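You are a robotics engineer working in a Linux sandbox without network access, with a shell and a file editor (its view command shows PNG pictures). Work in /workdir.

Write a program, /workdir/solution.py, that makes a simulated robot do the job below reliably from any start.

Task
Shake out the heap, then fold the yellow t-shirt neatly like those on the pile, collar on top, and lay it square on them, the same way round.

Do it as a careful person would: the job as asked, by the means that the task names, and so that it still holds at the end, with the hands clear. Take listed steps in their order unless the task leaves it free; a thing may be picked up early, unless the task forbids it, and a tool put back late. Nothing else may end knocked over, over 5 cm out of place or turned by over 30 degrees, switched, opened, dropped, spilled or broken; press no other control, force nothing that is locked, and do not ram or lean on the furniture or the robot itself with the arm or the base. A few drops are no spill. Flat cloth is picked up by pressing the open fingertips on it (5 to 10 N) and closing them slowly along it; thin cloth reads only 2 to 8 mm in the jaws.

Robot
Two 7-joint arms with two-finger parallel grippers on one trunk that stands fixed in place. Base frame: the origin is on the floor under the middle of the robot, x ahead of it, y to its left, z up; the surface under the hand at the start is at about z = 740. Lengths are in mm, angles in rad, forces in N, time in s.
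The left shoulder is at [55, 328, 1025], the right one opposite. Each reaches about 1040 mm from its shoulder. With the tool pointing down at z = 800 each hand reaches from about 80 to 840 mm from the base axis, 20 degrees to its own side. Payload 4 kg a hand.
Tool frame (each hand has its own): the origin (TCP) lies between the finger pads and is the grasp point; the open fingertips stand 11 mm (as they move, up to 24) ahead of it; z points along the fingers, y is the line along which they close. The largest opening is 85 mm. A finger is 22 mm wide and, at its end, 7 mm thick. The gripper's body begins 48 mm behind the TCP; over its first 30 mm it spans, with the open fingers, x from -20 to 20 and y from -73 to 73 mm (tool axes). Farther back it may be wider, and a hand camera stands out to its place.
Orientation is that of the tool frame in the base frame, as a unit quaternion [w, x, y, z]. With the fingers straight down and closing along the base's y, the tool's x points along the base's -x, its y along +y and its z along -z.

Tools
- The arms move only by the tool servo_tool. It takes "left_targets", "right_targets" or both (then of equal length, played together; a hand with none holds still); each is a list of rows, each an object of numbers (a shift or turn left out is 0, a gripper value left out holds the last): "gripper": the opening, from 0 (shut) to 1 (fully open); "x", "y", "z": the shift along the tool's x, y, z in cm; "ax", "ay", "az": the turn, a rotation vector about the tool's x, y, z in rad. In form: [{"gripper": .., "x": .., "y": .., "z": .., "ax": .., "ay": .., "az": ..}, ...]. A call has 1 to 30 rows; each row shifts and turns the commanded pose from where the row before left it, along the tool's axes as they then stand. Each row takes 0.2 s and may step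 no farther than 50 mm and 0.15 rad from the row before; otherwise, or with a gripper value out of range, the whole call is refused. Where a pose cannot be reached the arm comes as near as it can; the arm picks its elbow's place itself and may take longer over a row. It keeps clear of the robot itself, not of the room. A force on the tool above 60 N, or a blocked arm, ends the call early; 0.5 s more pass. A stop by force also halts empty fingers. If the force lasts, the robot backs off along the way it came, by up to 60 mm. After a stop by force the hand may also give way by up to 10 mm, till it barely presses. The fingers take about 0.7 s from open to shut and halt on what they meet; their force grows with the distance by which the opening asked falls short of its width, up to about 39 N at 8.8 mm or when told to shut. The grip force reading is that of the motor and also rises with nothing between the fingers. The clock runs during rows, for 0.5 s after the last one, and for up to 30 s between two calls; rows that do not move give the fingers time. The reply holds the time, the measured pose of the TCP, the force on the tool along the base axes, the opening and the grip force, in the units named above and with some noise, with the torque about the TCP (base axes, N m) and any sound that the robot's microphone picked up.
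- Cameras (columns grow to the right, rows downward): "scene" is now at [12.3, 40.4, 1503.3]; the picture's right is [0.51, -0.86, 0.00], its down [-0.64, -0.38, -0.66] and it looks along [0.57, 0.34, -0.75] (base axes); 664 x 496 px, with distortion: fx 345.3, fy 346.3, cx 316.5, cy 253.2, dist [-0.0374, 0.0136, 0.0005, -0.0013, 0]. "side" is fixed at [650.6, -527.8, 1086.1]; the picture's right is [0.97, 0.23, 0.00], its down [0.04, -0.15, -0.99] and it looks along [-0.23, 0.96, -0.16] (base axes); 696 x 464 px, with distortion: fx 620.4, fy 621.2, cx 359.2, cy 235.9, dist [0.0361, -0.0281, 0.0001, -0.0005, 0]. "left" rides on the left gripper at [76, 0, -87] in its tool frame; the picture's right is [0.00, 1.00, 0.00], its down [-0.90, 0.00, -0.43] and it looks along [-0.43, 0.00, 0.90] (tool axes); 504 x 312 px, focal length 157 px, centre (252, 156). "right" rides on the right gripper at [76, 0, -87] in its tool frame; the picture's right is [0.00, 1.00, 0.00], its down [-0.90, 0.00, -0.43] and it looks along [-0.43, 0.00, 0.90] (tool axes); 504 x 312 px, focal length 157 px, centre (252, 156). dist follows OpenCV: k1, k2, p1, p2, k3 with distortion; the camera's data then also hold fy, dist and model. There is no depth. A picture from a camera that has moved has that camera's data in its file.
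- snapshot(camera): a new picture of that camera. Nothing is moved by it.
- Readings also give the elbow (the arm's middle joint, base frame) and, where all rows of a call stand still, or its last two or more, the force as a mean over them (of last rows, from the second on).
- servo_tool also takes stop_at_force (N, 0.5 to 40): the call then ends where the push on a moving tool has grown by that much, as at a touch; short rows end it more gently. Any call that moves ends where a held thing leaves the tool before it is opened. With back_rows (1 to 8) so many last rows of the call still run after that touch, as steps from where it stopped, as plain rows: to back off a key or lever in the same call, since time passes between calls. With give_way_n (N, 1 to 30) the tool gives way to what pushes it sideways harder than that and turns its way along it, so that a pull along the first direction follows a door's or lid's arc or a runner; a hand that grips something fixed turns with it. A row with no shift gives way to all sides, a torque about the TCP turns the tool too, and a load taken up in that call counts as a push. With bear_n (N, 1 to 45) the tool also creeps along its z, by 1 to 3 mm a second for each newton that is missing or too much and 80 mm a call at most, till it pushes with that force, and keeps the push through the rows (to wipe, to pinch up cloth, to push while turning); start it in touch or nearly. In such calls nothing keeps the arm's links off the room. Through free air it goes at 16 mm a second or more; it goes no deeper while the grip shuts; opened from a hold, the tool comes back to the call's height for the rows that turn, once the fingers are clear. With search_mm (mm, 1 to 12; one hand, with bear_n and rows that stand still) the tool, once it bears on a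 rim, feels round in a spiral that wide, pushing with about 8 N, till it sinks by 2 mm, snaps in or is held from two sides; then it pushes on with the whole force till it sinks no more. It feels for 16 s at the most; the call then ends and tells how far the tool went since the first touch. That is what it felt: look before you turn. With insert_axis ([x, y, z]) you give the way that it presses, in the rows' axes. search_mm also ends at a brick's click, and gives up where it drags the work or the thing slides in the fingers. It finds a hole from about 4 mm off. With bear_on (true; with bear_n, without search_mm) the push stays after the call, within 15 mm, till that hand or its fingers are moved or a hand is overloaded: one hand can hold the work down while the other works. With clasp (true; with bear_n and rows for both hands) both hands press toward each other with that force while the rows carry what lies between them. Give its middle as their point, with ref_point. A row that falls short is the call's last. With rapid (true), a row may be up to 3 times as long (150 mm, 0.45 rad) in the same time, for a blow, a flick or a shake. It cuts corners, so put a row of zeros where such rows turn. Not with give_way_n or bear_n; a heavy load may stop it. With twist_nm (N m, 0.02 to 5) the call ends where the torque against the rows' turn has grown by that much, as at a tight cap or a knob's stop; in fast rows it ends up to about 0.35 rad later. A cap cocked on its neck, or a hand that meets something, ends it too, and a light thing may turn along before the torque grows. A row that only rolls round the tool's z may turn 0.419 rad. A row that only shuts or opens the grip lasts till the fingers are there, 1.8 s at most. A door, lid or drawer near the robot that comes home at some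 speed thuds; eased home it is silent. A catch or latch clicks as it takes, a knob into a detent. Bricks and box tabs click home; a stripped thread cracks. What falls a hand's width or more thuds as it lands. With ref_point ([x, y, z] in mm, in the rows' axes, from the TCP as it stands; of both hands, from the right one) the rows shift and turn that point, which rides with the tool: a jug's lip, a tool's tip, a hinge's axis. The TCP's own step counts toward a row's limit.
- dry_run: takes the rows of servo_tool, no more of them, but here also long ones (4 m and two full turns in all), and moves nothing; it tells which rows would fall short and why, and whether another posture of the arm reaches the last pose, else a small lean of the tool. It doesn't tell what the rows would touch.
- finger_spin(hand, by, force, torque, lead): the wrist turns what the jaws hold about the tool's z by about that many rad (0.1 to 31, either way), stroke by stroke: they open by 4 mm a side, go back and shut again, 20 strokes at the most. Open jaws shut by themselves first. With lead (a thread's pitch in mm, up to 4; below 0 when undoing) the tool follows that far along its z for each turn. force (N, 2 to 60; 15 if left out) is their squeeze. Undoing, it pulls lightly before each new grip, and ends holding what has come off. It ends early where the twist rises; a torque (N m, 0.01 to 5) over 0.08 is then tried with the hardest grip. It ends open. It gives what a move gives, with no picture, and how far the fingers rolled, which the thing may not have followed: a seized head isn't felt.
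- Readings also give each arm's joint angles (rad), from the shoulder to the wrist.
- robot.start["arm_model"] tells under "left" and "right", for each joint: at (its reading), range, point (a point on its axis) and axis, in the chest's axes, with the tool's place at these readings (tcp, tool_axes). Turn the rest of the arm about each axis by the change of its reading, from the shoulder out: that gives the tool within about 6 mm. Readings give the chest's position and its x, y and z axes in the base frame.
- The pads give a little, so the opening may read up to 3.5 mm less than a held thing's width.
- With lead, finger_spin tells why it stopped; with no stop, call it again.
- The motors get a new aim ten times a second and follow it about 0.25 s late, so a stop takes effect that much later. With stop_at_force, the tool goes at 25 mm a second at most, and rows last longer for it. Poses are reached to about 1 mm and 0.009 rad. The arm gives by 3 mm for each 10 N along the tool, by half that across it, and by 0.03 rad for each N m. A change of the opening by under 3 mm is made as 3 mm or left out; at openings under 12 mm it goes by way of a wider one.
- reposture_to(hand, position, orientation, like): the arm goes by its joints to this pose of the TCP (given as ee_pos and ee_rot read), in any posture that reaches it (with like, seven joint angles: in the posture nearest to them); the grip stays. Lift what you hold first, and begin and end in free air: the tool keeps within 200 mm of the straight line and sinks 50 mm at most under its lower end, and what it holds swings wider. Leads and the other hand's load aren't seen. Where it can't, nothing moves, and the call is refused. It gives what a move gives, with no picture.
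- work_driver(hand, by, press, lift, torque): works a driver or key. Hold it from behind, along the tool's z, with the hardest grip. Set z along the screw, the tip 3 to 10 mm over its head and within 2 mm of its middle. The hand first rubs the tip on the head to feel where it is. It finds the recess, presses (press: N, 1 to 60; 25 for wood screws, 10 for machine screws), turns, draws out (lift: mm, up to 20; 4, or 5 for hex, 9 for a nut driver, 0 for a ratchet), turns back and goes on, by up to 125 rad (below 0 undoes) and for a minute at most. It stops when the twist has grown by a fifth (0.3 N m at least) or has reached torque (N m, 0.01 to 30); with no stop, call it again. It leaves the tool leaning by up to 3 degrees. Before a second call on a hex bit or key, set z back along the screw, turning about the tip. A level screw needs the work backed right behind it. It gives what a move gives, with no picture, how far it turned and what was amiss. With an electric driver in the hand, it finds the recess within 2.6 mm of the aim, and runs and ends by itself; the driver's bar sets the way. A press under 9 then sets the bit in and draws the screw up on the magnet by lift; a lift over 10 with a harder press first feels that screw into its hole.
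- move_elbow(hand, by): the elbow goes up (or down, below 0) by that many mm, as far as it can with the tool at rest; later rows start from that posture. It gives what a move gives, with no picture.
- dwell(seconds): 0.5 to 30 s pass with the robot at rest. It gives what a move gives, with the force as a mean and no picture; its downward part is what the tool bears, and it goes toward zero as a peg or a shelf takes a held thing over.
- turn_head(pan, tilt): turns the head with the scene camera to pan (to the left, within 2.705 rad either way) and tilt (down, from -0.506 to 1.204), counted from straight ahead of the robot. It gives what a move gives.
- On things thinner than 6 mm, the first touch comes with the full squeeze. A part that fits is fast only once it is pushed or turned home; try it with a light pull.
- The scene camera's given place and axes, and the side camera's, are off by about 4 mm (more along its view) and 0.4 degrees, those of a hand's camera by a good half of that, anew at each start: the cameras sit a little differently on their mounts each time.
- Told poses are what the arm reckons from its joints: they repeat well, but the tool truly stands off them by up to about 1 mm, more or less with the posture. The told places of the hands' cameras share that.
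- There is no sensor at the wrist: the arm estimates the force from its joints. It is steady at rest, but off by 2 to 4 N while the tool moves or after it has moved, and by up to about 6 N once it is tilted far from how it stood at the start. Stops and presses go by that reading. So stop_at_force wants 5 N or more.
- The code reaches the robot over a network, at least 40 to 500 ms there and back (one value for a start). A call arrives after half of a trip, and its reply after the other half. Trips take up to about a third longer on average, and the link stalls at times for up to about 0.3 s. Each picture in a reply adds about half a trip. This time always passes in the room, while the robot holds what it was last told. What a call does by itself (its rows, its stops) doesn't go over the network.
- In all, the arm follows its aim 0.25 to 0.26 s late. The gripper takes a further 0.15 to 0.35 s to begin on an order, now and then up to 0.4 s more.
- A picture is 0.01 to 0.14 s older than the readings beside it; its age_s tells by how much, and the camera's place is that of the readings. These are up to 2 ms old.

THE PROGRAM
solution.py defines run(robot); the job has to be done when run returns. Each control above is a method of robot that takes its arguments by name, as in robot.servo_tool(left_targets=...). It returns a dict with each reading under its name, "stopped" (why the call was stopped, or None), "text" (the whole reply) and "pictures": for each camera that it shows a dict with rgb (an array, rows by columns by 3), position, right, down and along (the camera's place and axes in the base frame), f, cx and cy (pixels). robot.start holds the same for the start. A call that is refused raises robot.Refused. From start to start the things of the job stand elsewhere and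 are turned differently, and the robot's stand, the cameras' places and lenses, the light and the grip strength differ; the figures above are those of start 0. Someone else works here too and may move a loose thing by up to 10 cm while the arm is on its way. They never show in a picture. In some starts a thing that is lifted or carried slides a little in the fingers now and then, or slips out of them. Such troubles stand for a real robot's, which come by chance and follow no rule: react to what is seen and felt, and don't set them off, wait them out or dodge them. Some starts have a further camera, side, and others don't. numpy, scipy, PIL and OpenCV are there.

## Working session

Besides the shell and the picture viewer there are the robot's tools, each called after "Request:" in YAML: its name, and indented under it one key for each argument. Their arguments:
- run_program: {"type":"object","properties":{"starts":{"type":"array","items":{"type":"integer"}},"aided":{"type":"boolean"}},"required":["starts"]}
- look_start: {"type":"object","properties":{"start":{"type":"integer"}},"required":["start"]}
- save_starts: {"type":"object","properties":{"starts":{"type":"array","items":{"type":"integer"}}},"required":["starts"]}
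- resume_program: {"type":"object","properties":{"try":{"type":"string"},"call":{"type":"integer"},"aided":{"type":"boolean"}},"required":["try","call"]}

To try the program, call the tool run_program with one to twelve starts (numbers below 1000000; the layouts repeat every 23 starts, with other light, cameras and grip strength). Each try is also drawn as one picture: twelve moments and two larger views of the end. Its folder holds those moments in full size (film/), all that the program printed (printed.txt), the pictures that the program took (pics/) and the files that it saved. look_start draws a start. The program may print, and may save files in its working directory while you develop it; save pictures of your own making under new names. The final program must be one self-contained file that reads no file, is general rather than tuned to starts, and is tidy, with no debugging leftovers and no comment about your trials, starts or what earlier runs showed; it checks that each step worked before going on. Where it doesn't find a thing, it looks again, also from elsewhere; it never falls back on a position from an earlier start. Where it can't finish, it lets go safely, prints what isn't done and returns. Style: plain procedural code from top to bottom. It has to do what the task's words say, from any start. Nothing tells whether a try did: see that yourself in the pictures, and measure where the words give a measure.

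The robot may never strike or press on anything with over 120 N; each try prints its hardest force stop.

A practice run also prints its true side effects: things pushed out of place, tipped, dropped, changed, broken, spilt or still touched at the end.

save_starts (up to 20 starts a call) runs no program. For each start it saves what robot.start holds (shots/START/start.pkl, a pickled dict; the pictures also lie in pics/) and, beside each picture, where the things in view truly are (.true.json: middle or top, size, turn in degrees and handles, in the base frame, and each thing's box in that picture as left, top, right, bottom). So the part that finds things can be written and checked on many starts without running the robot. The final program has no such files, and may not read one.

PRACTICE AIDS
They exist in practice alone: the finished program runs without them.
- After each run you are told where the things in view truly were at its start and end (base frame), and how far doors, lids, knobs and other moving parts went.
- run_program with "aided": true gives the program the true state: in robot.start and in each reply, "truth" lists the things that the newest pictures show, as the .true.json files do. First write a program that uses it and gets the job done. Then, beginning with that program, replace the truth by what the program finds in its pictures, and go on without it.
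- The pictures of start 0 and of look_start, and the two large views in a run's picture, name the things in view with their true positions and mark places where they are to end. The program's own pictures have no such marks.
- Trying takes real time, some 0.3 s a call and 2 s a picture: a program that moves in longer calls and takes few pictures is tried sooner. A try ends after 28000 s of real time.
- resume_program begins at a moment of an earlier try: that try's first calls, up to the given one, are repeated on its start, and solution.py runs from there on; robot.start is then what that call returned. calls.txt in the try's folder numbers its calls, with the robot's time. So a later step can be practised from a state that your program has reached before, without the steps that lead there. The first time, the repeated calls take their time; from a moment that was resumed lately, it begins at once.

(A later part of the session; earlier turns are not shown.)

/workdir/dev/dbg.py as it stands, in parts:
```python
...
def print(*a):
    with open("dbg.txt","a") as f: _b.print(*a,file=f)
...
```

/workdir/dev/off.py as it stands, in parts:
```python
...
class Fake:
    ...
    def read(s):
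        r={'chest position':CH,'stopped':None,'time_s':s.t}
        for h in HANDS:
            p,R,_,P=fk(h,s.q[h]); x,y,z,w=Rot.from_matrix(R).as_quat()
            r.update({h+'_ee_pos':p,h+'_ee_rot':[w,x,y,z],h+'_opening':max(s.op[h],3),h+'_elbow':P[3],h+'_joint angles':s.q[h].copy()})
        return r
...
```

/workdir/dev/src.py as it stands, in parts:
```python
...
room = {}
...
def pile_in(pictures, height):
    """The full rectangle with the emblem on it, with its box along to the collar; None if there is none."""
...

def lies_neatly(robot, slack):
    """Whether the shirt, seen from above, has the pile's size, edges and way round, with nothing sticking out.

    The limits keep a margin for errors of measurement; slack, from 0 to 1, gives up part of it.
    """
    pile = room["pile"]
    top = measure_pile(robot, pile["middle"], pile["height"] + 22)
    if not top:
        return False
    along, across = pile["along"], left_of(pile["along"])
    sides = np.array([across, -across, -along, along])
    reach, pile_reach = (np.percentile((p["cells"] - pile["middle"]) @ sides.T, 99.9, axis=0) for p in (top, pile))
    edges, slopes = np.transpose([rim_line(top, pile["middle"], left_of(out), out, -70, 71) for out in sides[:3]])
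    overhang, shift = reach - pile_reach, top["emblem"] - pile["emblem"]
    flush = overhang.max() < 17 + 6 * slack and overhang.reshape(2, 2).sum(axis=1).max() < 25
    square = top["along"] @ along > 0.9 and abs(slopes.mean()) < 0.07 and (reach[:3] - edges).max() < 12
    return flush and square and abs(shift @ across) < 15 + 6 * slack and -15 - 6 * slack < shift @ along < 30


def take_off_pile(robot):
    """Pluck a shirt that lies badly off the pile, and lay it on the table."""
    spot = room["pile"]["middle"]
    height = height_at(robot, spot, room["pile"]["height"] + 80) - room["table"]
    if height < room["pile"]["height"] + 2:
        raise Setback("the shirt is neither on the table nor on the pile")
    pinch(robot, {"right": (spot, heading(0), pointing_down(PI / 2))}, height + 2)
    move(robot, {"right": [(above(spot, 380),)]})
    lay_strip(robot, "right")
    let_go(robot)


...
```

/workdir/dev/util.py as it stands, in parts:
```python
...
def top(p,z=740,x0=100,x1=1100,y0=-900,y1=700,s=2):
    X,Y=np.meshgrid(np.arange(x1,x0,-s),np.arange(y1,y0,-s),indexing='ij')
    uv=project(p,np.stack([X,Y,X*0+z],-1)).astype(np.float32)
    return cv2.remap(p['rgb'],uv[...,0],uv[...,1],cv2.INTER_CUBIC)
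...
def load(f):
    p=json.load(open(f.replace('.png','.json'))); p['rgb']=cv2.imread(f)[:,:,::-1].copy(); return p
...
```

```bash
cd /workdir/dev; python3 - <<'E'
s=open('src.py').read()
old=s[s.index("    overhang, shift = reach - pile_reach"):s.index("def take_off_pile")]
new='''    overhang, shift = reach - pile_reach, top["emblem"] - pile["emblem"]
    flush = overhang.max() < 17 + 6 * slack and overhang.reshape(2, 2).sum(axis=1).max() < 25
    square = top["along"] @ along > 0.9 and max(abs(slopes.mean()), abs(slopes[2]) / 2) < 0.05 + 0.03 * slack
    even = (reach[:3] - edges).max() < 12 and deepest_notch(top) < 6.5 + 4 * slack
    centred = abs(shift @ across) < 13 + 8 * slack and -15 - 6 * slack < shift @ along < 30
    return flush and square and even and centred


'''
s=s.replace(old,new)
s=s.replace('''def lies_neatly(robot, slack):''','''def deepest_notch(packet):
    """How far the outline below the collar falls back from its hull, as it does beside cloth that sticks out."""
    rim = packet["outline"].astype(np.float32)
    hull = cv2.convexHull(rim)
    below_collar = rim[(rim - packet["middle"]) @ packet["along"] < packet["length"] / 2 - 40]
    return max(cv2.pointPolygonTest(hull, (float(x), float(y)), True) for x, y in below_collar)


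def lies_neatly(robot, slack):''')
open('src.py','w').write(s)
E
cat > t18.py <<'E'
from util import *
import glob,src
from src import *
room['table']=740.
for n,k,slack in ((161,136,0),(163,193,0),(165,135,0),(166,137,0),(168,157,0),(170,564,.2)):
    fs=sorted(glob.glob(f'/workdir/runs/046_start{n}/pics/*_right.png'),key=lambda f:int(f.split('/')[-1].split('_')[0]))
    P=[load(f) for f in fs[-2:]]; Q=[[dict(p,rgb=p['rgb'][:165].copy())] for p in P]
    room['pile']=dict(pile_in(Q[0],29.5),height=40.5)
    src.look_down=lambda *a,**k:Q[1]
    print(n,lies_neatly(None,slack))
E
python3 t18.py; awk 'length>120' src.py; cp src.py ../solution.py; diff src_046.py src.py
```

```text
161 False
163 True
165 False
166 True
168 True
170 False
936a937,944
> def deepest_notch(packet):
>     """How far the outline below the collar falls back from its hull, as it does beside cloth that sticks out."""
>     rim = packet["outline"].astype(np.float32)
>     hull = cv2.convexHull(rim)
>     below_collar = rim[(rim - packet["middle"]) @ packet["along"] < packet["length"] / 2 - 40]
>     return max(cv2.pointPolygonTest(hull, (float(x), float(y)), True) for x, y in below_collar)
> 
> 
952,953c960,963
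<     square = top["along"] @ along > 0.9 and abs(slopes.mean()) < 0.07 and (reach[:3] - edges).max() < 12
<     return flush and square and abs(shift @ across) < 15 + 6 * slack and -15 - 6 * slack < shift @ along < 30
---
>     square = top["along"] @ along > 0.9 and max(abs(slopes.mean()), abs(slopes[2]) / 2) < 0.05 + 0.03 * slack
>     even = (reach[:3] - edges).max() < 12 and deepest_notch(top) < 6.5 + 4 * slack
>     centred = abs(shift @ across) < 13 + 8 * slack and -15 - 6 * slack < shift @ along < 30
>     return flush and square and even and centred
```

Request:
run_program:
  starts: [184,186,188,190,193,194,196,198,200,202,204,206]

```text
start 184: the program ran to its end; ended at 278 s after 108 calls; force stops 0; side effects: none; picture: runs/047_start184/film.png
truly, at the start (base frame, mm): yellow t-shirt middle [628.0, 331.0, 772.0], its own corners (two of the hem, then the upper outer ends) [[628.0, 410.0, 741.0], [632.0, 337.0, 741.0], [527.0, 286.0, 741.0], [708.0, 382.0, 741.0]], the middle of its top edge [601.0, 248.0, 745.0], 20% lying open
truly, at the end (base frame, mm): yellow t-shirt middle [490.0, -440.0, 793.0], its own corners (two of the hem, then the upper outer ends) [[576.0, -387.0, 785.0], [556.0, -475.0, 783.0], [553.0, -405.0, 800.0], [548.0, -449.0, 797.0]], the middle of its top edge [607.0, -446.0, 783.0], 29% lying open; folded yellow t-shirt middle [501.0, -443.0, 771.0], turned -91.0 degrees; folded yellow t-shirt middle [511.0, -441.0, 750.0], turned -94.0 degrees
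Done: the shirt lies folded on the pile.

start 186: the program ran to its end; ended at 690 s after 270 calls; force stops 0; side effects: none; picture: runs/047_start186/film.png
truly, at the start (base frame, mm): yellow t-shirt middle [691.0, 346.0, 772.0], its own corners (two of the hem, then the upper outer ends) [[685.0, 425.0, 741.0], [695.0, 353.0, 741.0], [594.0, 294.0, 741.0], [767.0, 403.0, 741.0]], the middle of its top edge [671.0, 262.0, 745.0], 20% lying open
truly, at the end (base frame, mm): yellow t-shirt middle [576.0, -462.0, 793.0], its own corners (two of the hem, then the upper outer ends) [[672.0, -441.0, 789.0], [675.0, -512.0, 791.0], [627.0, -477.0, 797.0], [596.0, -456.0, 787.0]], the middle of its top edge [690.0, -470.0, 783.0], 27% lying open; folded yellow t-shirt middle [592.0, -463.0, 771.0], turned -96.0 degrees; folded yellow t-shirt middle [602.0, -465.0, 750.0], turned -98.0 degrees
Setback: the shirt does not lie neatly on the pile
Done: the shirt lies folded on the pile.

start 188: the program ran to its end; ended at 2277 s after 837 calls; force stops 0; side effects: none; picture: runs/047_start188/film.png
truly, at the start (base frame, mm): yellow t-shirt middle [671.0, 347.0, 772.0], its own corners (two of the hem, then the upper outer ends) [[670.0, 426.0, 741.0], [675.0, 353.0, 741.0], [571.0, 301.0, 741.0], [750.0, 398.0, 741.0]], the middle of its top edge [645.0, 264.0, 745.0], 21% lying open
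truly, at the end (base frame, mm): yellow t-shirt middle [449.0, -470.0, 794.0], its own corners (two of the hem, then the upper outer ends) [[529.0, -376.0, 786.0], [552.0, -474.0, 787.0], [494.0, -456.0, 796.0], [468.0, -463.0, 786.0]], the middle of its top edge [558.0, -441.0, 784.0], 27% lying open; folded yellow t-shirt middle [458.0, -464.0, 771.0], turned -71.0 degrees; folded yellow t-shirt middle [467.0, -454.0, 750.0], turned -74.0 degrees
Setback: the shirt does not lie neatly on the pile
Setback: the shirt does not lie neatly on the pile
Setback: the folded shirt is not the size of those on the pile
Setback: a side fold is not straight
Setback: a side fold is not straight
Setback: the fingers did not get hold of the cloth
Done: the shirt lies folded on the pile.

start 190: the program ran to its end; ended at 441 s after 177 calls; force stops 0; side effects: none; picture: runs/047_start190/film.png
truly, at the start (base frame, mm): yellow t-shirt middle [676.0, 380.0, 772.0], its own corners (two of the hem, then the upper outer ends) [[683.0, 459.0, 741.0], [680.0, 386.0, 741.0], [571.0, 346.0, 741.0], [760.0, 422.0, 741.0]], the middle of its top edge [641.0, 300.0, 745.0], 21% lying open
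truly, at the end (base frame, mm): yellow t-shirt middle [494.0, -444.0, 793.0], its own corners (two of the hem, then the upper outer ends) [[602.0, -435.0, 787.0], [550.0, -524.0, 784.0], [535.0, -441.0, 795.0], [522.0, -490.0, 795.0]], the middle of its top edge [604.0, -498.0, 783.0], 30% lying open; folded yellow t-shirt middle [503.0, -451.0, 771.0], turned -115.0 degrees; folded yellow t-shirt middle [512.0, -447.0, 750.0], turned -118.0 degrees
Setback: stopped in row 8 (right hand): the held thing left the tool; the commanded pose is now the measured one
Done: the shirt lies folded on the pile.

start 193: the program ran to its end; ended at 265 s after 108 calls; force stops 0; side effects: none; picture: runs/047_start193/film.png
truly, at the start (base frame, mm): yellow t-shirt middle [585.0, 441.0, 772.0], its own corners (two of the hem, then the upper outer ends) [[555.0, 515.0, 741.0], [586.0, 449.0, 741.0], [508.0, 362.0, 741.0], [639.0, 518.0, 741.0]], the middle of its top edge [591.0, 355.0, 745.0], 20% lying open
truly, at the end (base frame, mm): yellow t-shirt middle [431.0, -357.0, 793.0], its own corners (two of the hem, then the upper outer ends) [[525.0, -303.0, 787.0], [536.0, -386.0, 786.0], [457.0, -319.0, 798.0], [455.0, -391.0, 791.0]], the middle of its top edge [543.0, -329.0, 783.0], 28% lying open; folded yellow t-shirt middle [449.0, -356.0, 771.0], turned -82.0 degrees; folded yellow t-shirt middle [461.0, -346.0, 750.0], turned -84.0 degrees
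Done: the shirt lies folded on the pile.

start 194: the program ran to its end; ended at 259 s after 108 calls; force stops 0; side effects: none; picture: runs/047_start194/film.png
truly, at the start (base frame, mm): yellow t-shirt middle [658.0, 287.0, 772.0], its own corners (two of the hem, then the upper outer ends) [[681.0, 363.0, 741.0], [663.0, 292.0, 741.0], [548.0, 275.0, 741.0], [749.0, 312.0, 741.0]], the middle of its top edge [607.0, 216.0, 745.0], 20% lying open
truly, at the end (base frame, mm): yellow t-shirt middle [546.0, -522.0, 793.0], its own corners (two of the hem, then the upper outer ends) [[632.0, -462.0, 786.0], [636.0, -545.0, 789.0], [593.0, -485.0, 796.0], [593.0, -513.0, 793.0]], the middle of its top edge [666.0, -505.0, 783.0], 29% lying open; folded yellow t-shirt middle [564.0, -521.0, 771.0], turned -80.0 degrees; folded yellow t-shirt middle [575.0, -509.0, 750.0], turned -83.0 degrees
Done: the shirt lies folded on the pile.

start 196: the program ran to its end; ended at 285 s after 108 calls; force stops 0; side effects: none; picture: runs/047_start196/film.png
truly, at the start (base frame, mm): yellow t-shirt middle [613.0, 267.0, 772.0], its own corners (two of the hem, then the upper outer ends) [[598.0, 345.0, 741.0], [615.0, 275.0, 741.0], [521.0, 206.0, 741.0], [682.0, 331.0, 741.0]], the middle of its top edge [600.0, 181.0, 745.0], 21% lying open
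truly, at the end (base frame, mm): yellow t-shirt middle [440.0, -505.0, 793.0], its own corners (two of the hem, then the upper outer ends) [[518.0, -442.0, 785.0], [544.0, -523.0, 785.0], [481.0, -501.0, 800.0], [490.0, -531.0, 800.0]], the middle of its top edge [554.0, -462.0, 783.0], 29% lying open; folded yellow t-shirt middle [450.0, -498.0, 771.0], turned -70.0 degrees; folded yellow t-shirt middle [458.0, -489.0, 750.0], turned -73.0 degrees
Done: the shirt lies folded on the pile.

start 198: the program ran to its end; ended at 988 s after 393 calls; force stops 0; side effects: none; picture: runs/047_start198/film.png
truly, at the start (base frame, mm): yellow t-shirt middle [606.0, 395.0, 772.0], its own corners (two of the hem, then the upper outer ends) [[589.0, 473.0, 741.0], [608.0, 403.0, 741.0], [516.0, 332.0, 741.0], [673.0, 461.0, 741.0]], the middle of its top edge [596.0, 309.0, 745.0], 21% lying open
truly, at the end (base frame, mm): yellow t-shirt middle [387.0, -415.0, 793.0], its own corners (two of the hem, then the upper outer ends) [[453.0, -341.0, 783.0], [499.0, -439.0, 786.0], [401.0, -375.0, 800.0], [424.0, -445.0, 790.0]], the middle of its top edge [510.0, -389.0, 783.0], 29% lying open; folded yellow t-shirt middle [402.0, -406.0, 771.0], turned -71.0 degrees; folded yellow t-shirt middle [411.0, -396.0, 750.0], turned -73.0 degrees
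Setback: the shirt does not lie neatly on the pile
Setback: the shirt does not lie neatly on the pile
Setback: the fingers did not get hold of the cloth
Done: the shirt lies folded on the pile.

start 200: the program ran to its end; ended at 317 s after 124 calls; force stops 0; side effects: none; picture: runs/047_start200/film.png
truly, at the start (base frame, mm): yellow t-shirt middle [533.0, 343.0, 772.0], its own corners (two of the hem, then the upper outer ends) [[541.0, 422.0, 741.0], [537.0, 349.0, 741.0], [427.0, 309.0, 741.0], [617.0, 385.0, 741.0]], the middle of its top edge [497.0, 264.0, 745.0], 20% lying open
truly, at the end (base frame, mm): yellow t-shirt middle [411.0, -464.0, 793.0], its own corners (two of the hem, then the upper outer ends) [[487.0, -421.0, 785.0], [500.0, -497.0, 786.0], [444.0, -403.0, 802.0], [457.0, -499.0, 792.0]], the middle of its top edge [535.0, -432.0, 783.0], 30% lying open; folded yellow t-shirt middle [428.0, -464.0, 771.0], turned -77.0 degrees; folded yellow t-shirt middle [438.0, -451.0, 750.0], turned -79.0 degrees
Done: the shirt lies folded on the pile.

start 202: the program ran to its end; ended at 264 s after 108 calls; force stops 0; side effects: none; picture: runs/047_start202/film.png
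truly, at the start (base frame, mm): yellow t-shirt middle [625.0, 264.0, 772.0], its own corners (two of the hem, then the upper outer ends) [[604.0, 341.0, 741.0], [627.0, 272.0, 741.0], [538.0, 196.0, 741.0], [689.0, 334.0, 741.0]], the middle of its top edge [620.0, 178.0, 745.0], 21% lying open
truly, at the end (base frame, mm): yellow t-shirt middle [396.0, -510.0, 793.0], its own corners (two of the hem, then the upper outer ends) [[455.0, -441.0, 783.0], [514.0, -532.0, 786.0], [415.0, -470.0, 798.0], [436.0, -537.0, 792.0]], the middle of its top edge [512.0, -490.0, 783.0], 29% lying open; folded yellow t-shirt middle [415.0, -501.0, 771.0], turned -73.0 degrees; folded yellow t-shirt middle [424.0, -490.0, 750.0], turned -75.0 degrees
Done: the shirt lies folded on the pile.

start 204: the program ran to its end; ended at 654 s after 237 calls; force stops 0; side effects: none; picture: runs/047_start204/film.png
truly, at the start (base frame, mm): yellow t-shirt middle [602.0, 265.0, 772.0], its own corners (two of the hem, then the upper outer ends) [[568.0, 337.0, 741.0], [603.0, 273.0, 741.0], [528.0, 182.0, 741.0], [653.0, 344.0, 741.0]], the middle of its top edge [612.0, 179.0, 745.0], 20% lying open
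truly, at the end (base frame, mm): yellow t-shirt middle [386.0, -499.0, 794.0], its own corners (two of the hem, then the upper outer ends) [[476.0, -499.0, 788.0], [457.0, -559.0, 784.0], [431.0, -514.0, 796.0], [412.0, -466.0, 794.0]], the middle of its top edge [510.0, -516.0, 783.0], 27% lying open; folded yellow t-shirt middle [405.0, -497.0, 771.0], turned -99.0 degrees; folded yellow t-shirt middle [414.0, -500.0, 750.0], turned -102.0 degrees
Setback: the shirt does not lie neatly on the pile
Done: the shirt lies folded on the pile.

start 206: the program ran to its end; ended at 765 s after 295 calls; force stops 0; side effects: none; picture: runs/047_start206/film.png
truly, at the start (base frame, mm): yellow t-shirt middle [579.0, 327.0, 772.0], its own corners (two of the hem, then the upper outer ends) [[600.0, 404.0, 741.0], [584.0, 333.0, 741.0], [469.0, 313.0, 741.0], [669.0, 354.0, 741.0]], the middle of its top edge [530.0, 256.0, 745.0], 21% lying open
truly, at the end (base frame, mm): yellow t-shirt middle [489.0, -451.0, 793.0], its own corners (two of the hem, then the upper outer ends) [[554.0, -385.0, 783.0], [594.0, -458.0, 788.0], [493.0, -413.0, 795.0], [551.0, -450.0, 793.0]], the middle of its top edge [607.0, -414.0, 783.0], 28% lying open; folded yellow t-shirt middle [500.0, -451.0, 771.0], turned -66.0 degrees; folded yellow t-shirt middle [507.0, -444.0, 750.0], turned -68.0 degrees
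Setback: the shirt does not lie neatly on the pile
Done: the shirt lies folded on the pile.
```

```bash
cd /workdir/dev; timeout 500 python3 val.py 047 | cut -c1-110; cmp src.py ../solution.py && cmp ../solution.py ../runs/047_start184/solution.py && echo same
```

```text
184 edges L R crease collar [ 4.  3.  4. -1.] size [ 4. -2.] turn 0 fill 0.93 emb -1 [] Done: th
186 edges L R crease collar [-4. -1.  8. -5.] size [-11.  -7.] turn 3 fill 0.94 emb 0 ['Setback: the shirt doe
188 edges L R crease collar [-9. 10.  4. -5.] size [-3. -6.] turn -1 fill 0.93 emb -5 ['Setback: the shirt doe
190 edges L R crease collar [9. 2. 6. 3.] size [7. 3.] turn 1 fill 0.93 emb 3 ['Setback: stopped in row 8 (rig
193 edges L R crease collar [ 4.  4.  5. -3.] size [ 4. -5.] turn 0 fill 0.92 emb 5 [] Done: th
194 edges L R crease collar [ 4.  3. 11. -6.] size [ 3. -2.] turn 1 fill 0.92 emb 7 [] Done: th
196 edges L R crease collar [-4. 10.  7. -2.] size [3. 0.] turn 1 fill 0.92 emb 7 [] Done: th
198 edges L R crease collar [-3.  8.  5.  1.] size [-0. -0.] turn -3 fill 0.93 emb -5 ['Setback: the shirt doe
200 edges L R crease collar [ 8. -3. 11.  6.] size [-1.  9.] turn 3 fill 0.94 emb 2 [] Done: th
202 edges L R crease collar [  6.  15.  17. -12.] size [14. -4.] turn 1 fill 0.91 emb -7 [] Done: th
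204 edges L R crease collar [-4.  9.  3.  6.] size [0. 2.] turn 0 fill 0.92 emb 7 ['Setback: the shirt does no
206 edges L R crease collar [ 4. -1.  0.  9.] size [-2.  3.] turn -2 fill 0.94 emb 2 ['Setback: the shirt does
same
```

View /workdir/dev/o.png

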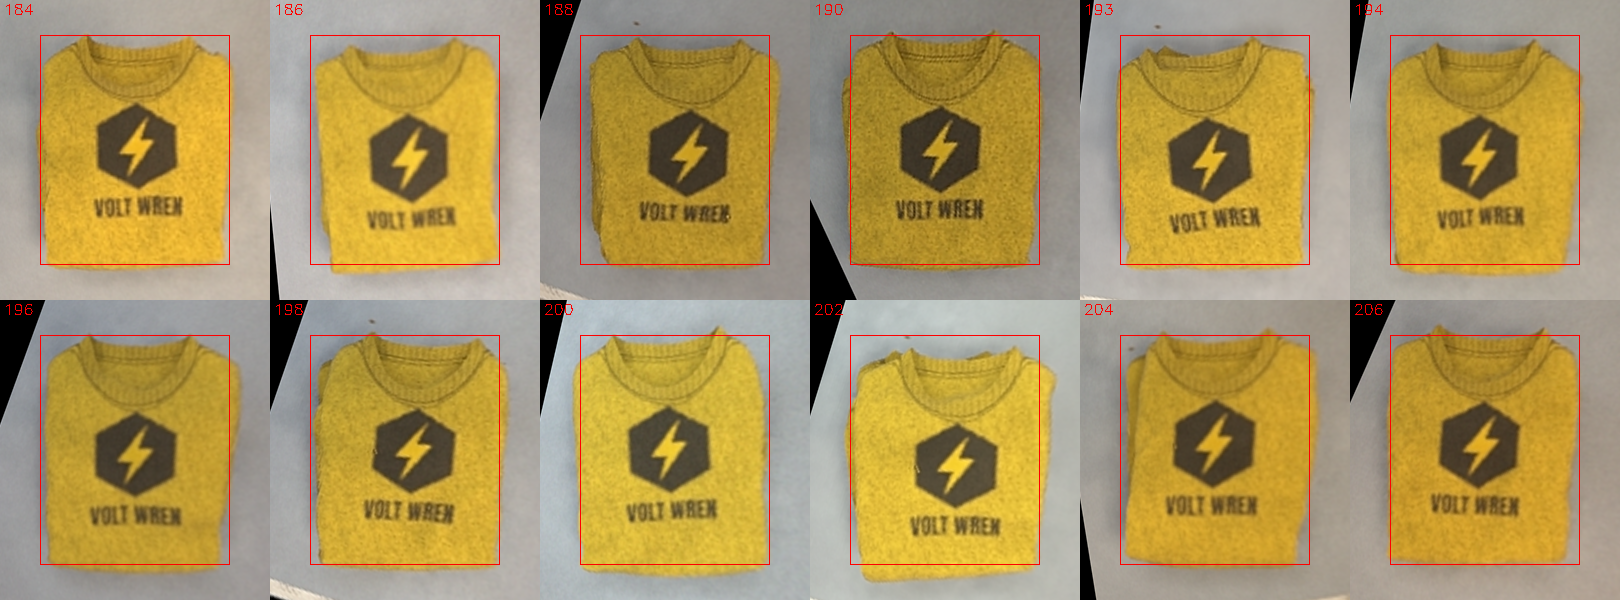

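View /workdir/runs/047_start188/film.png

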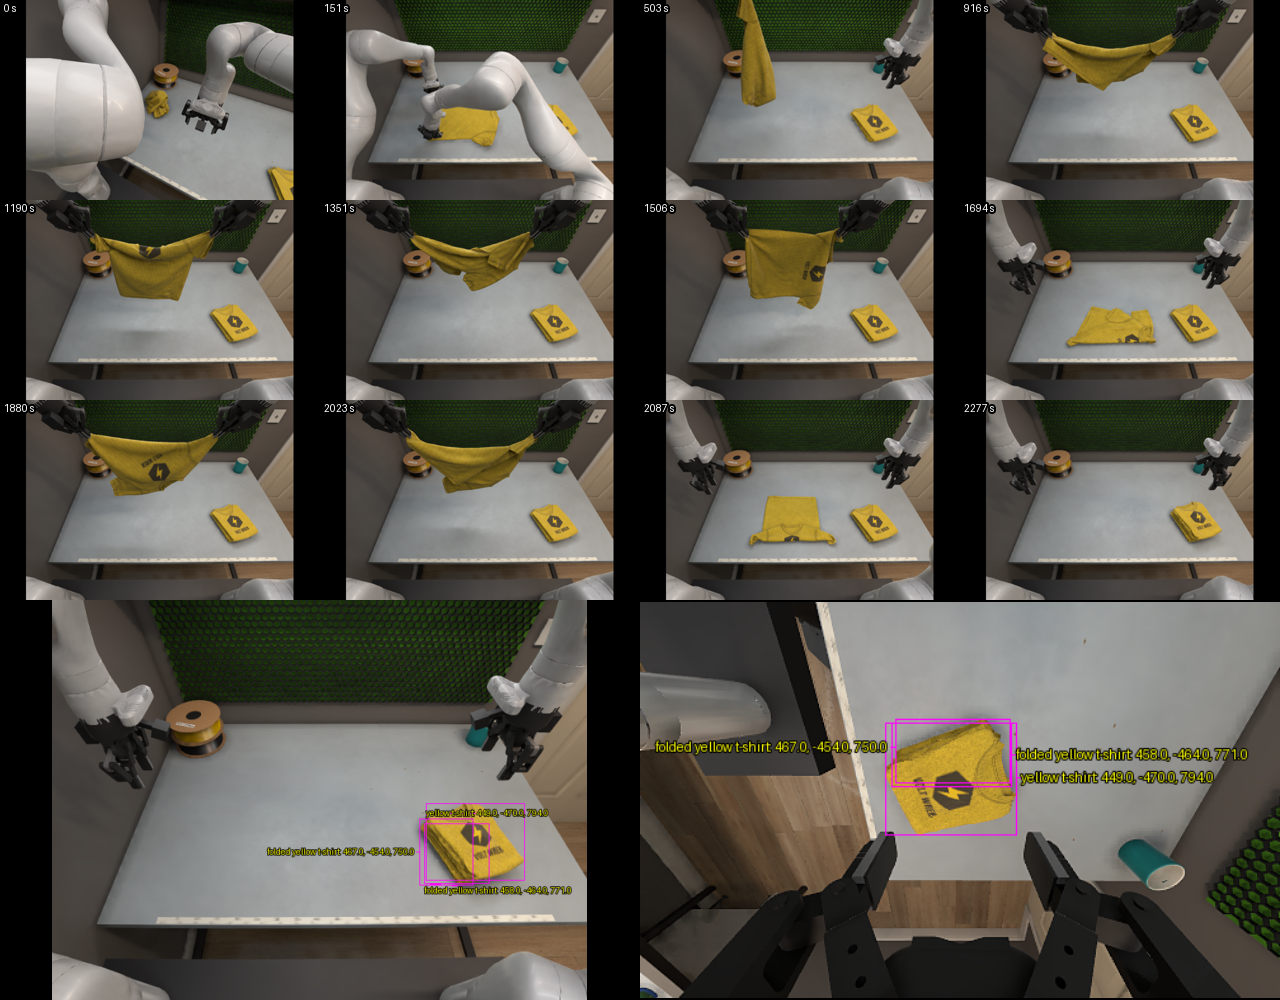

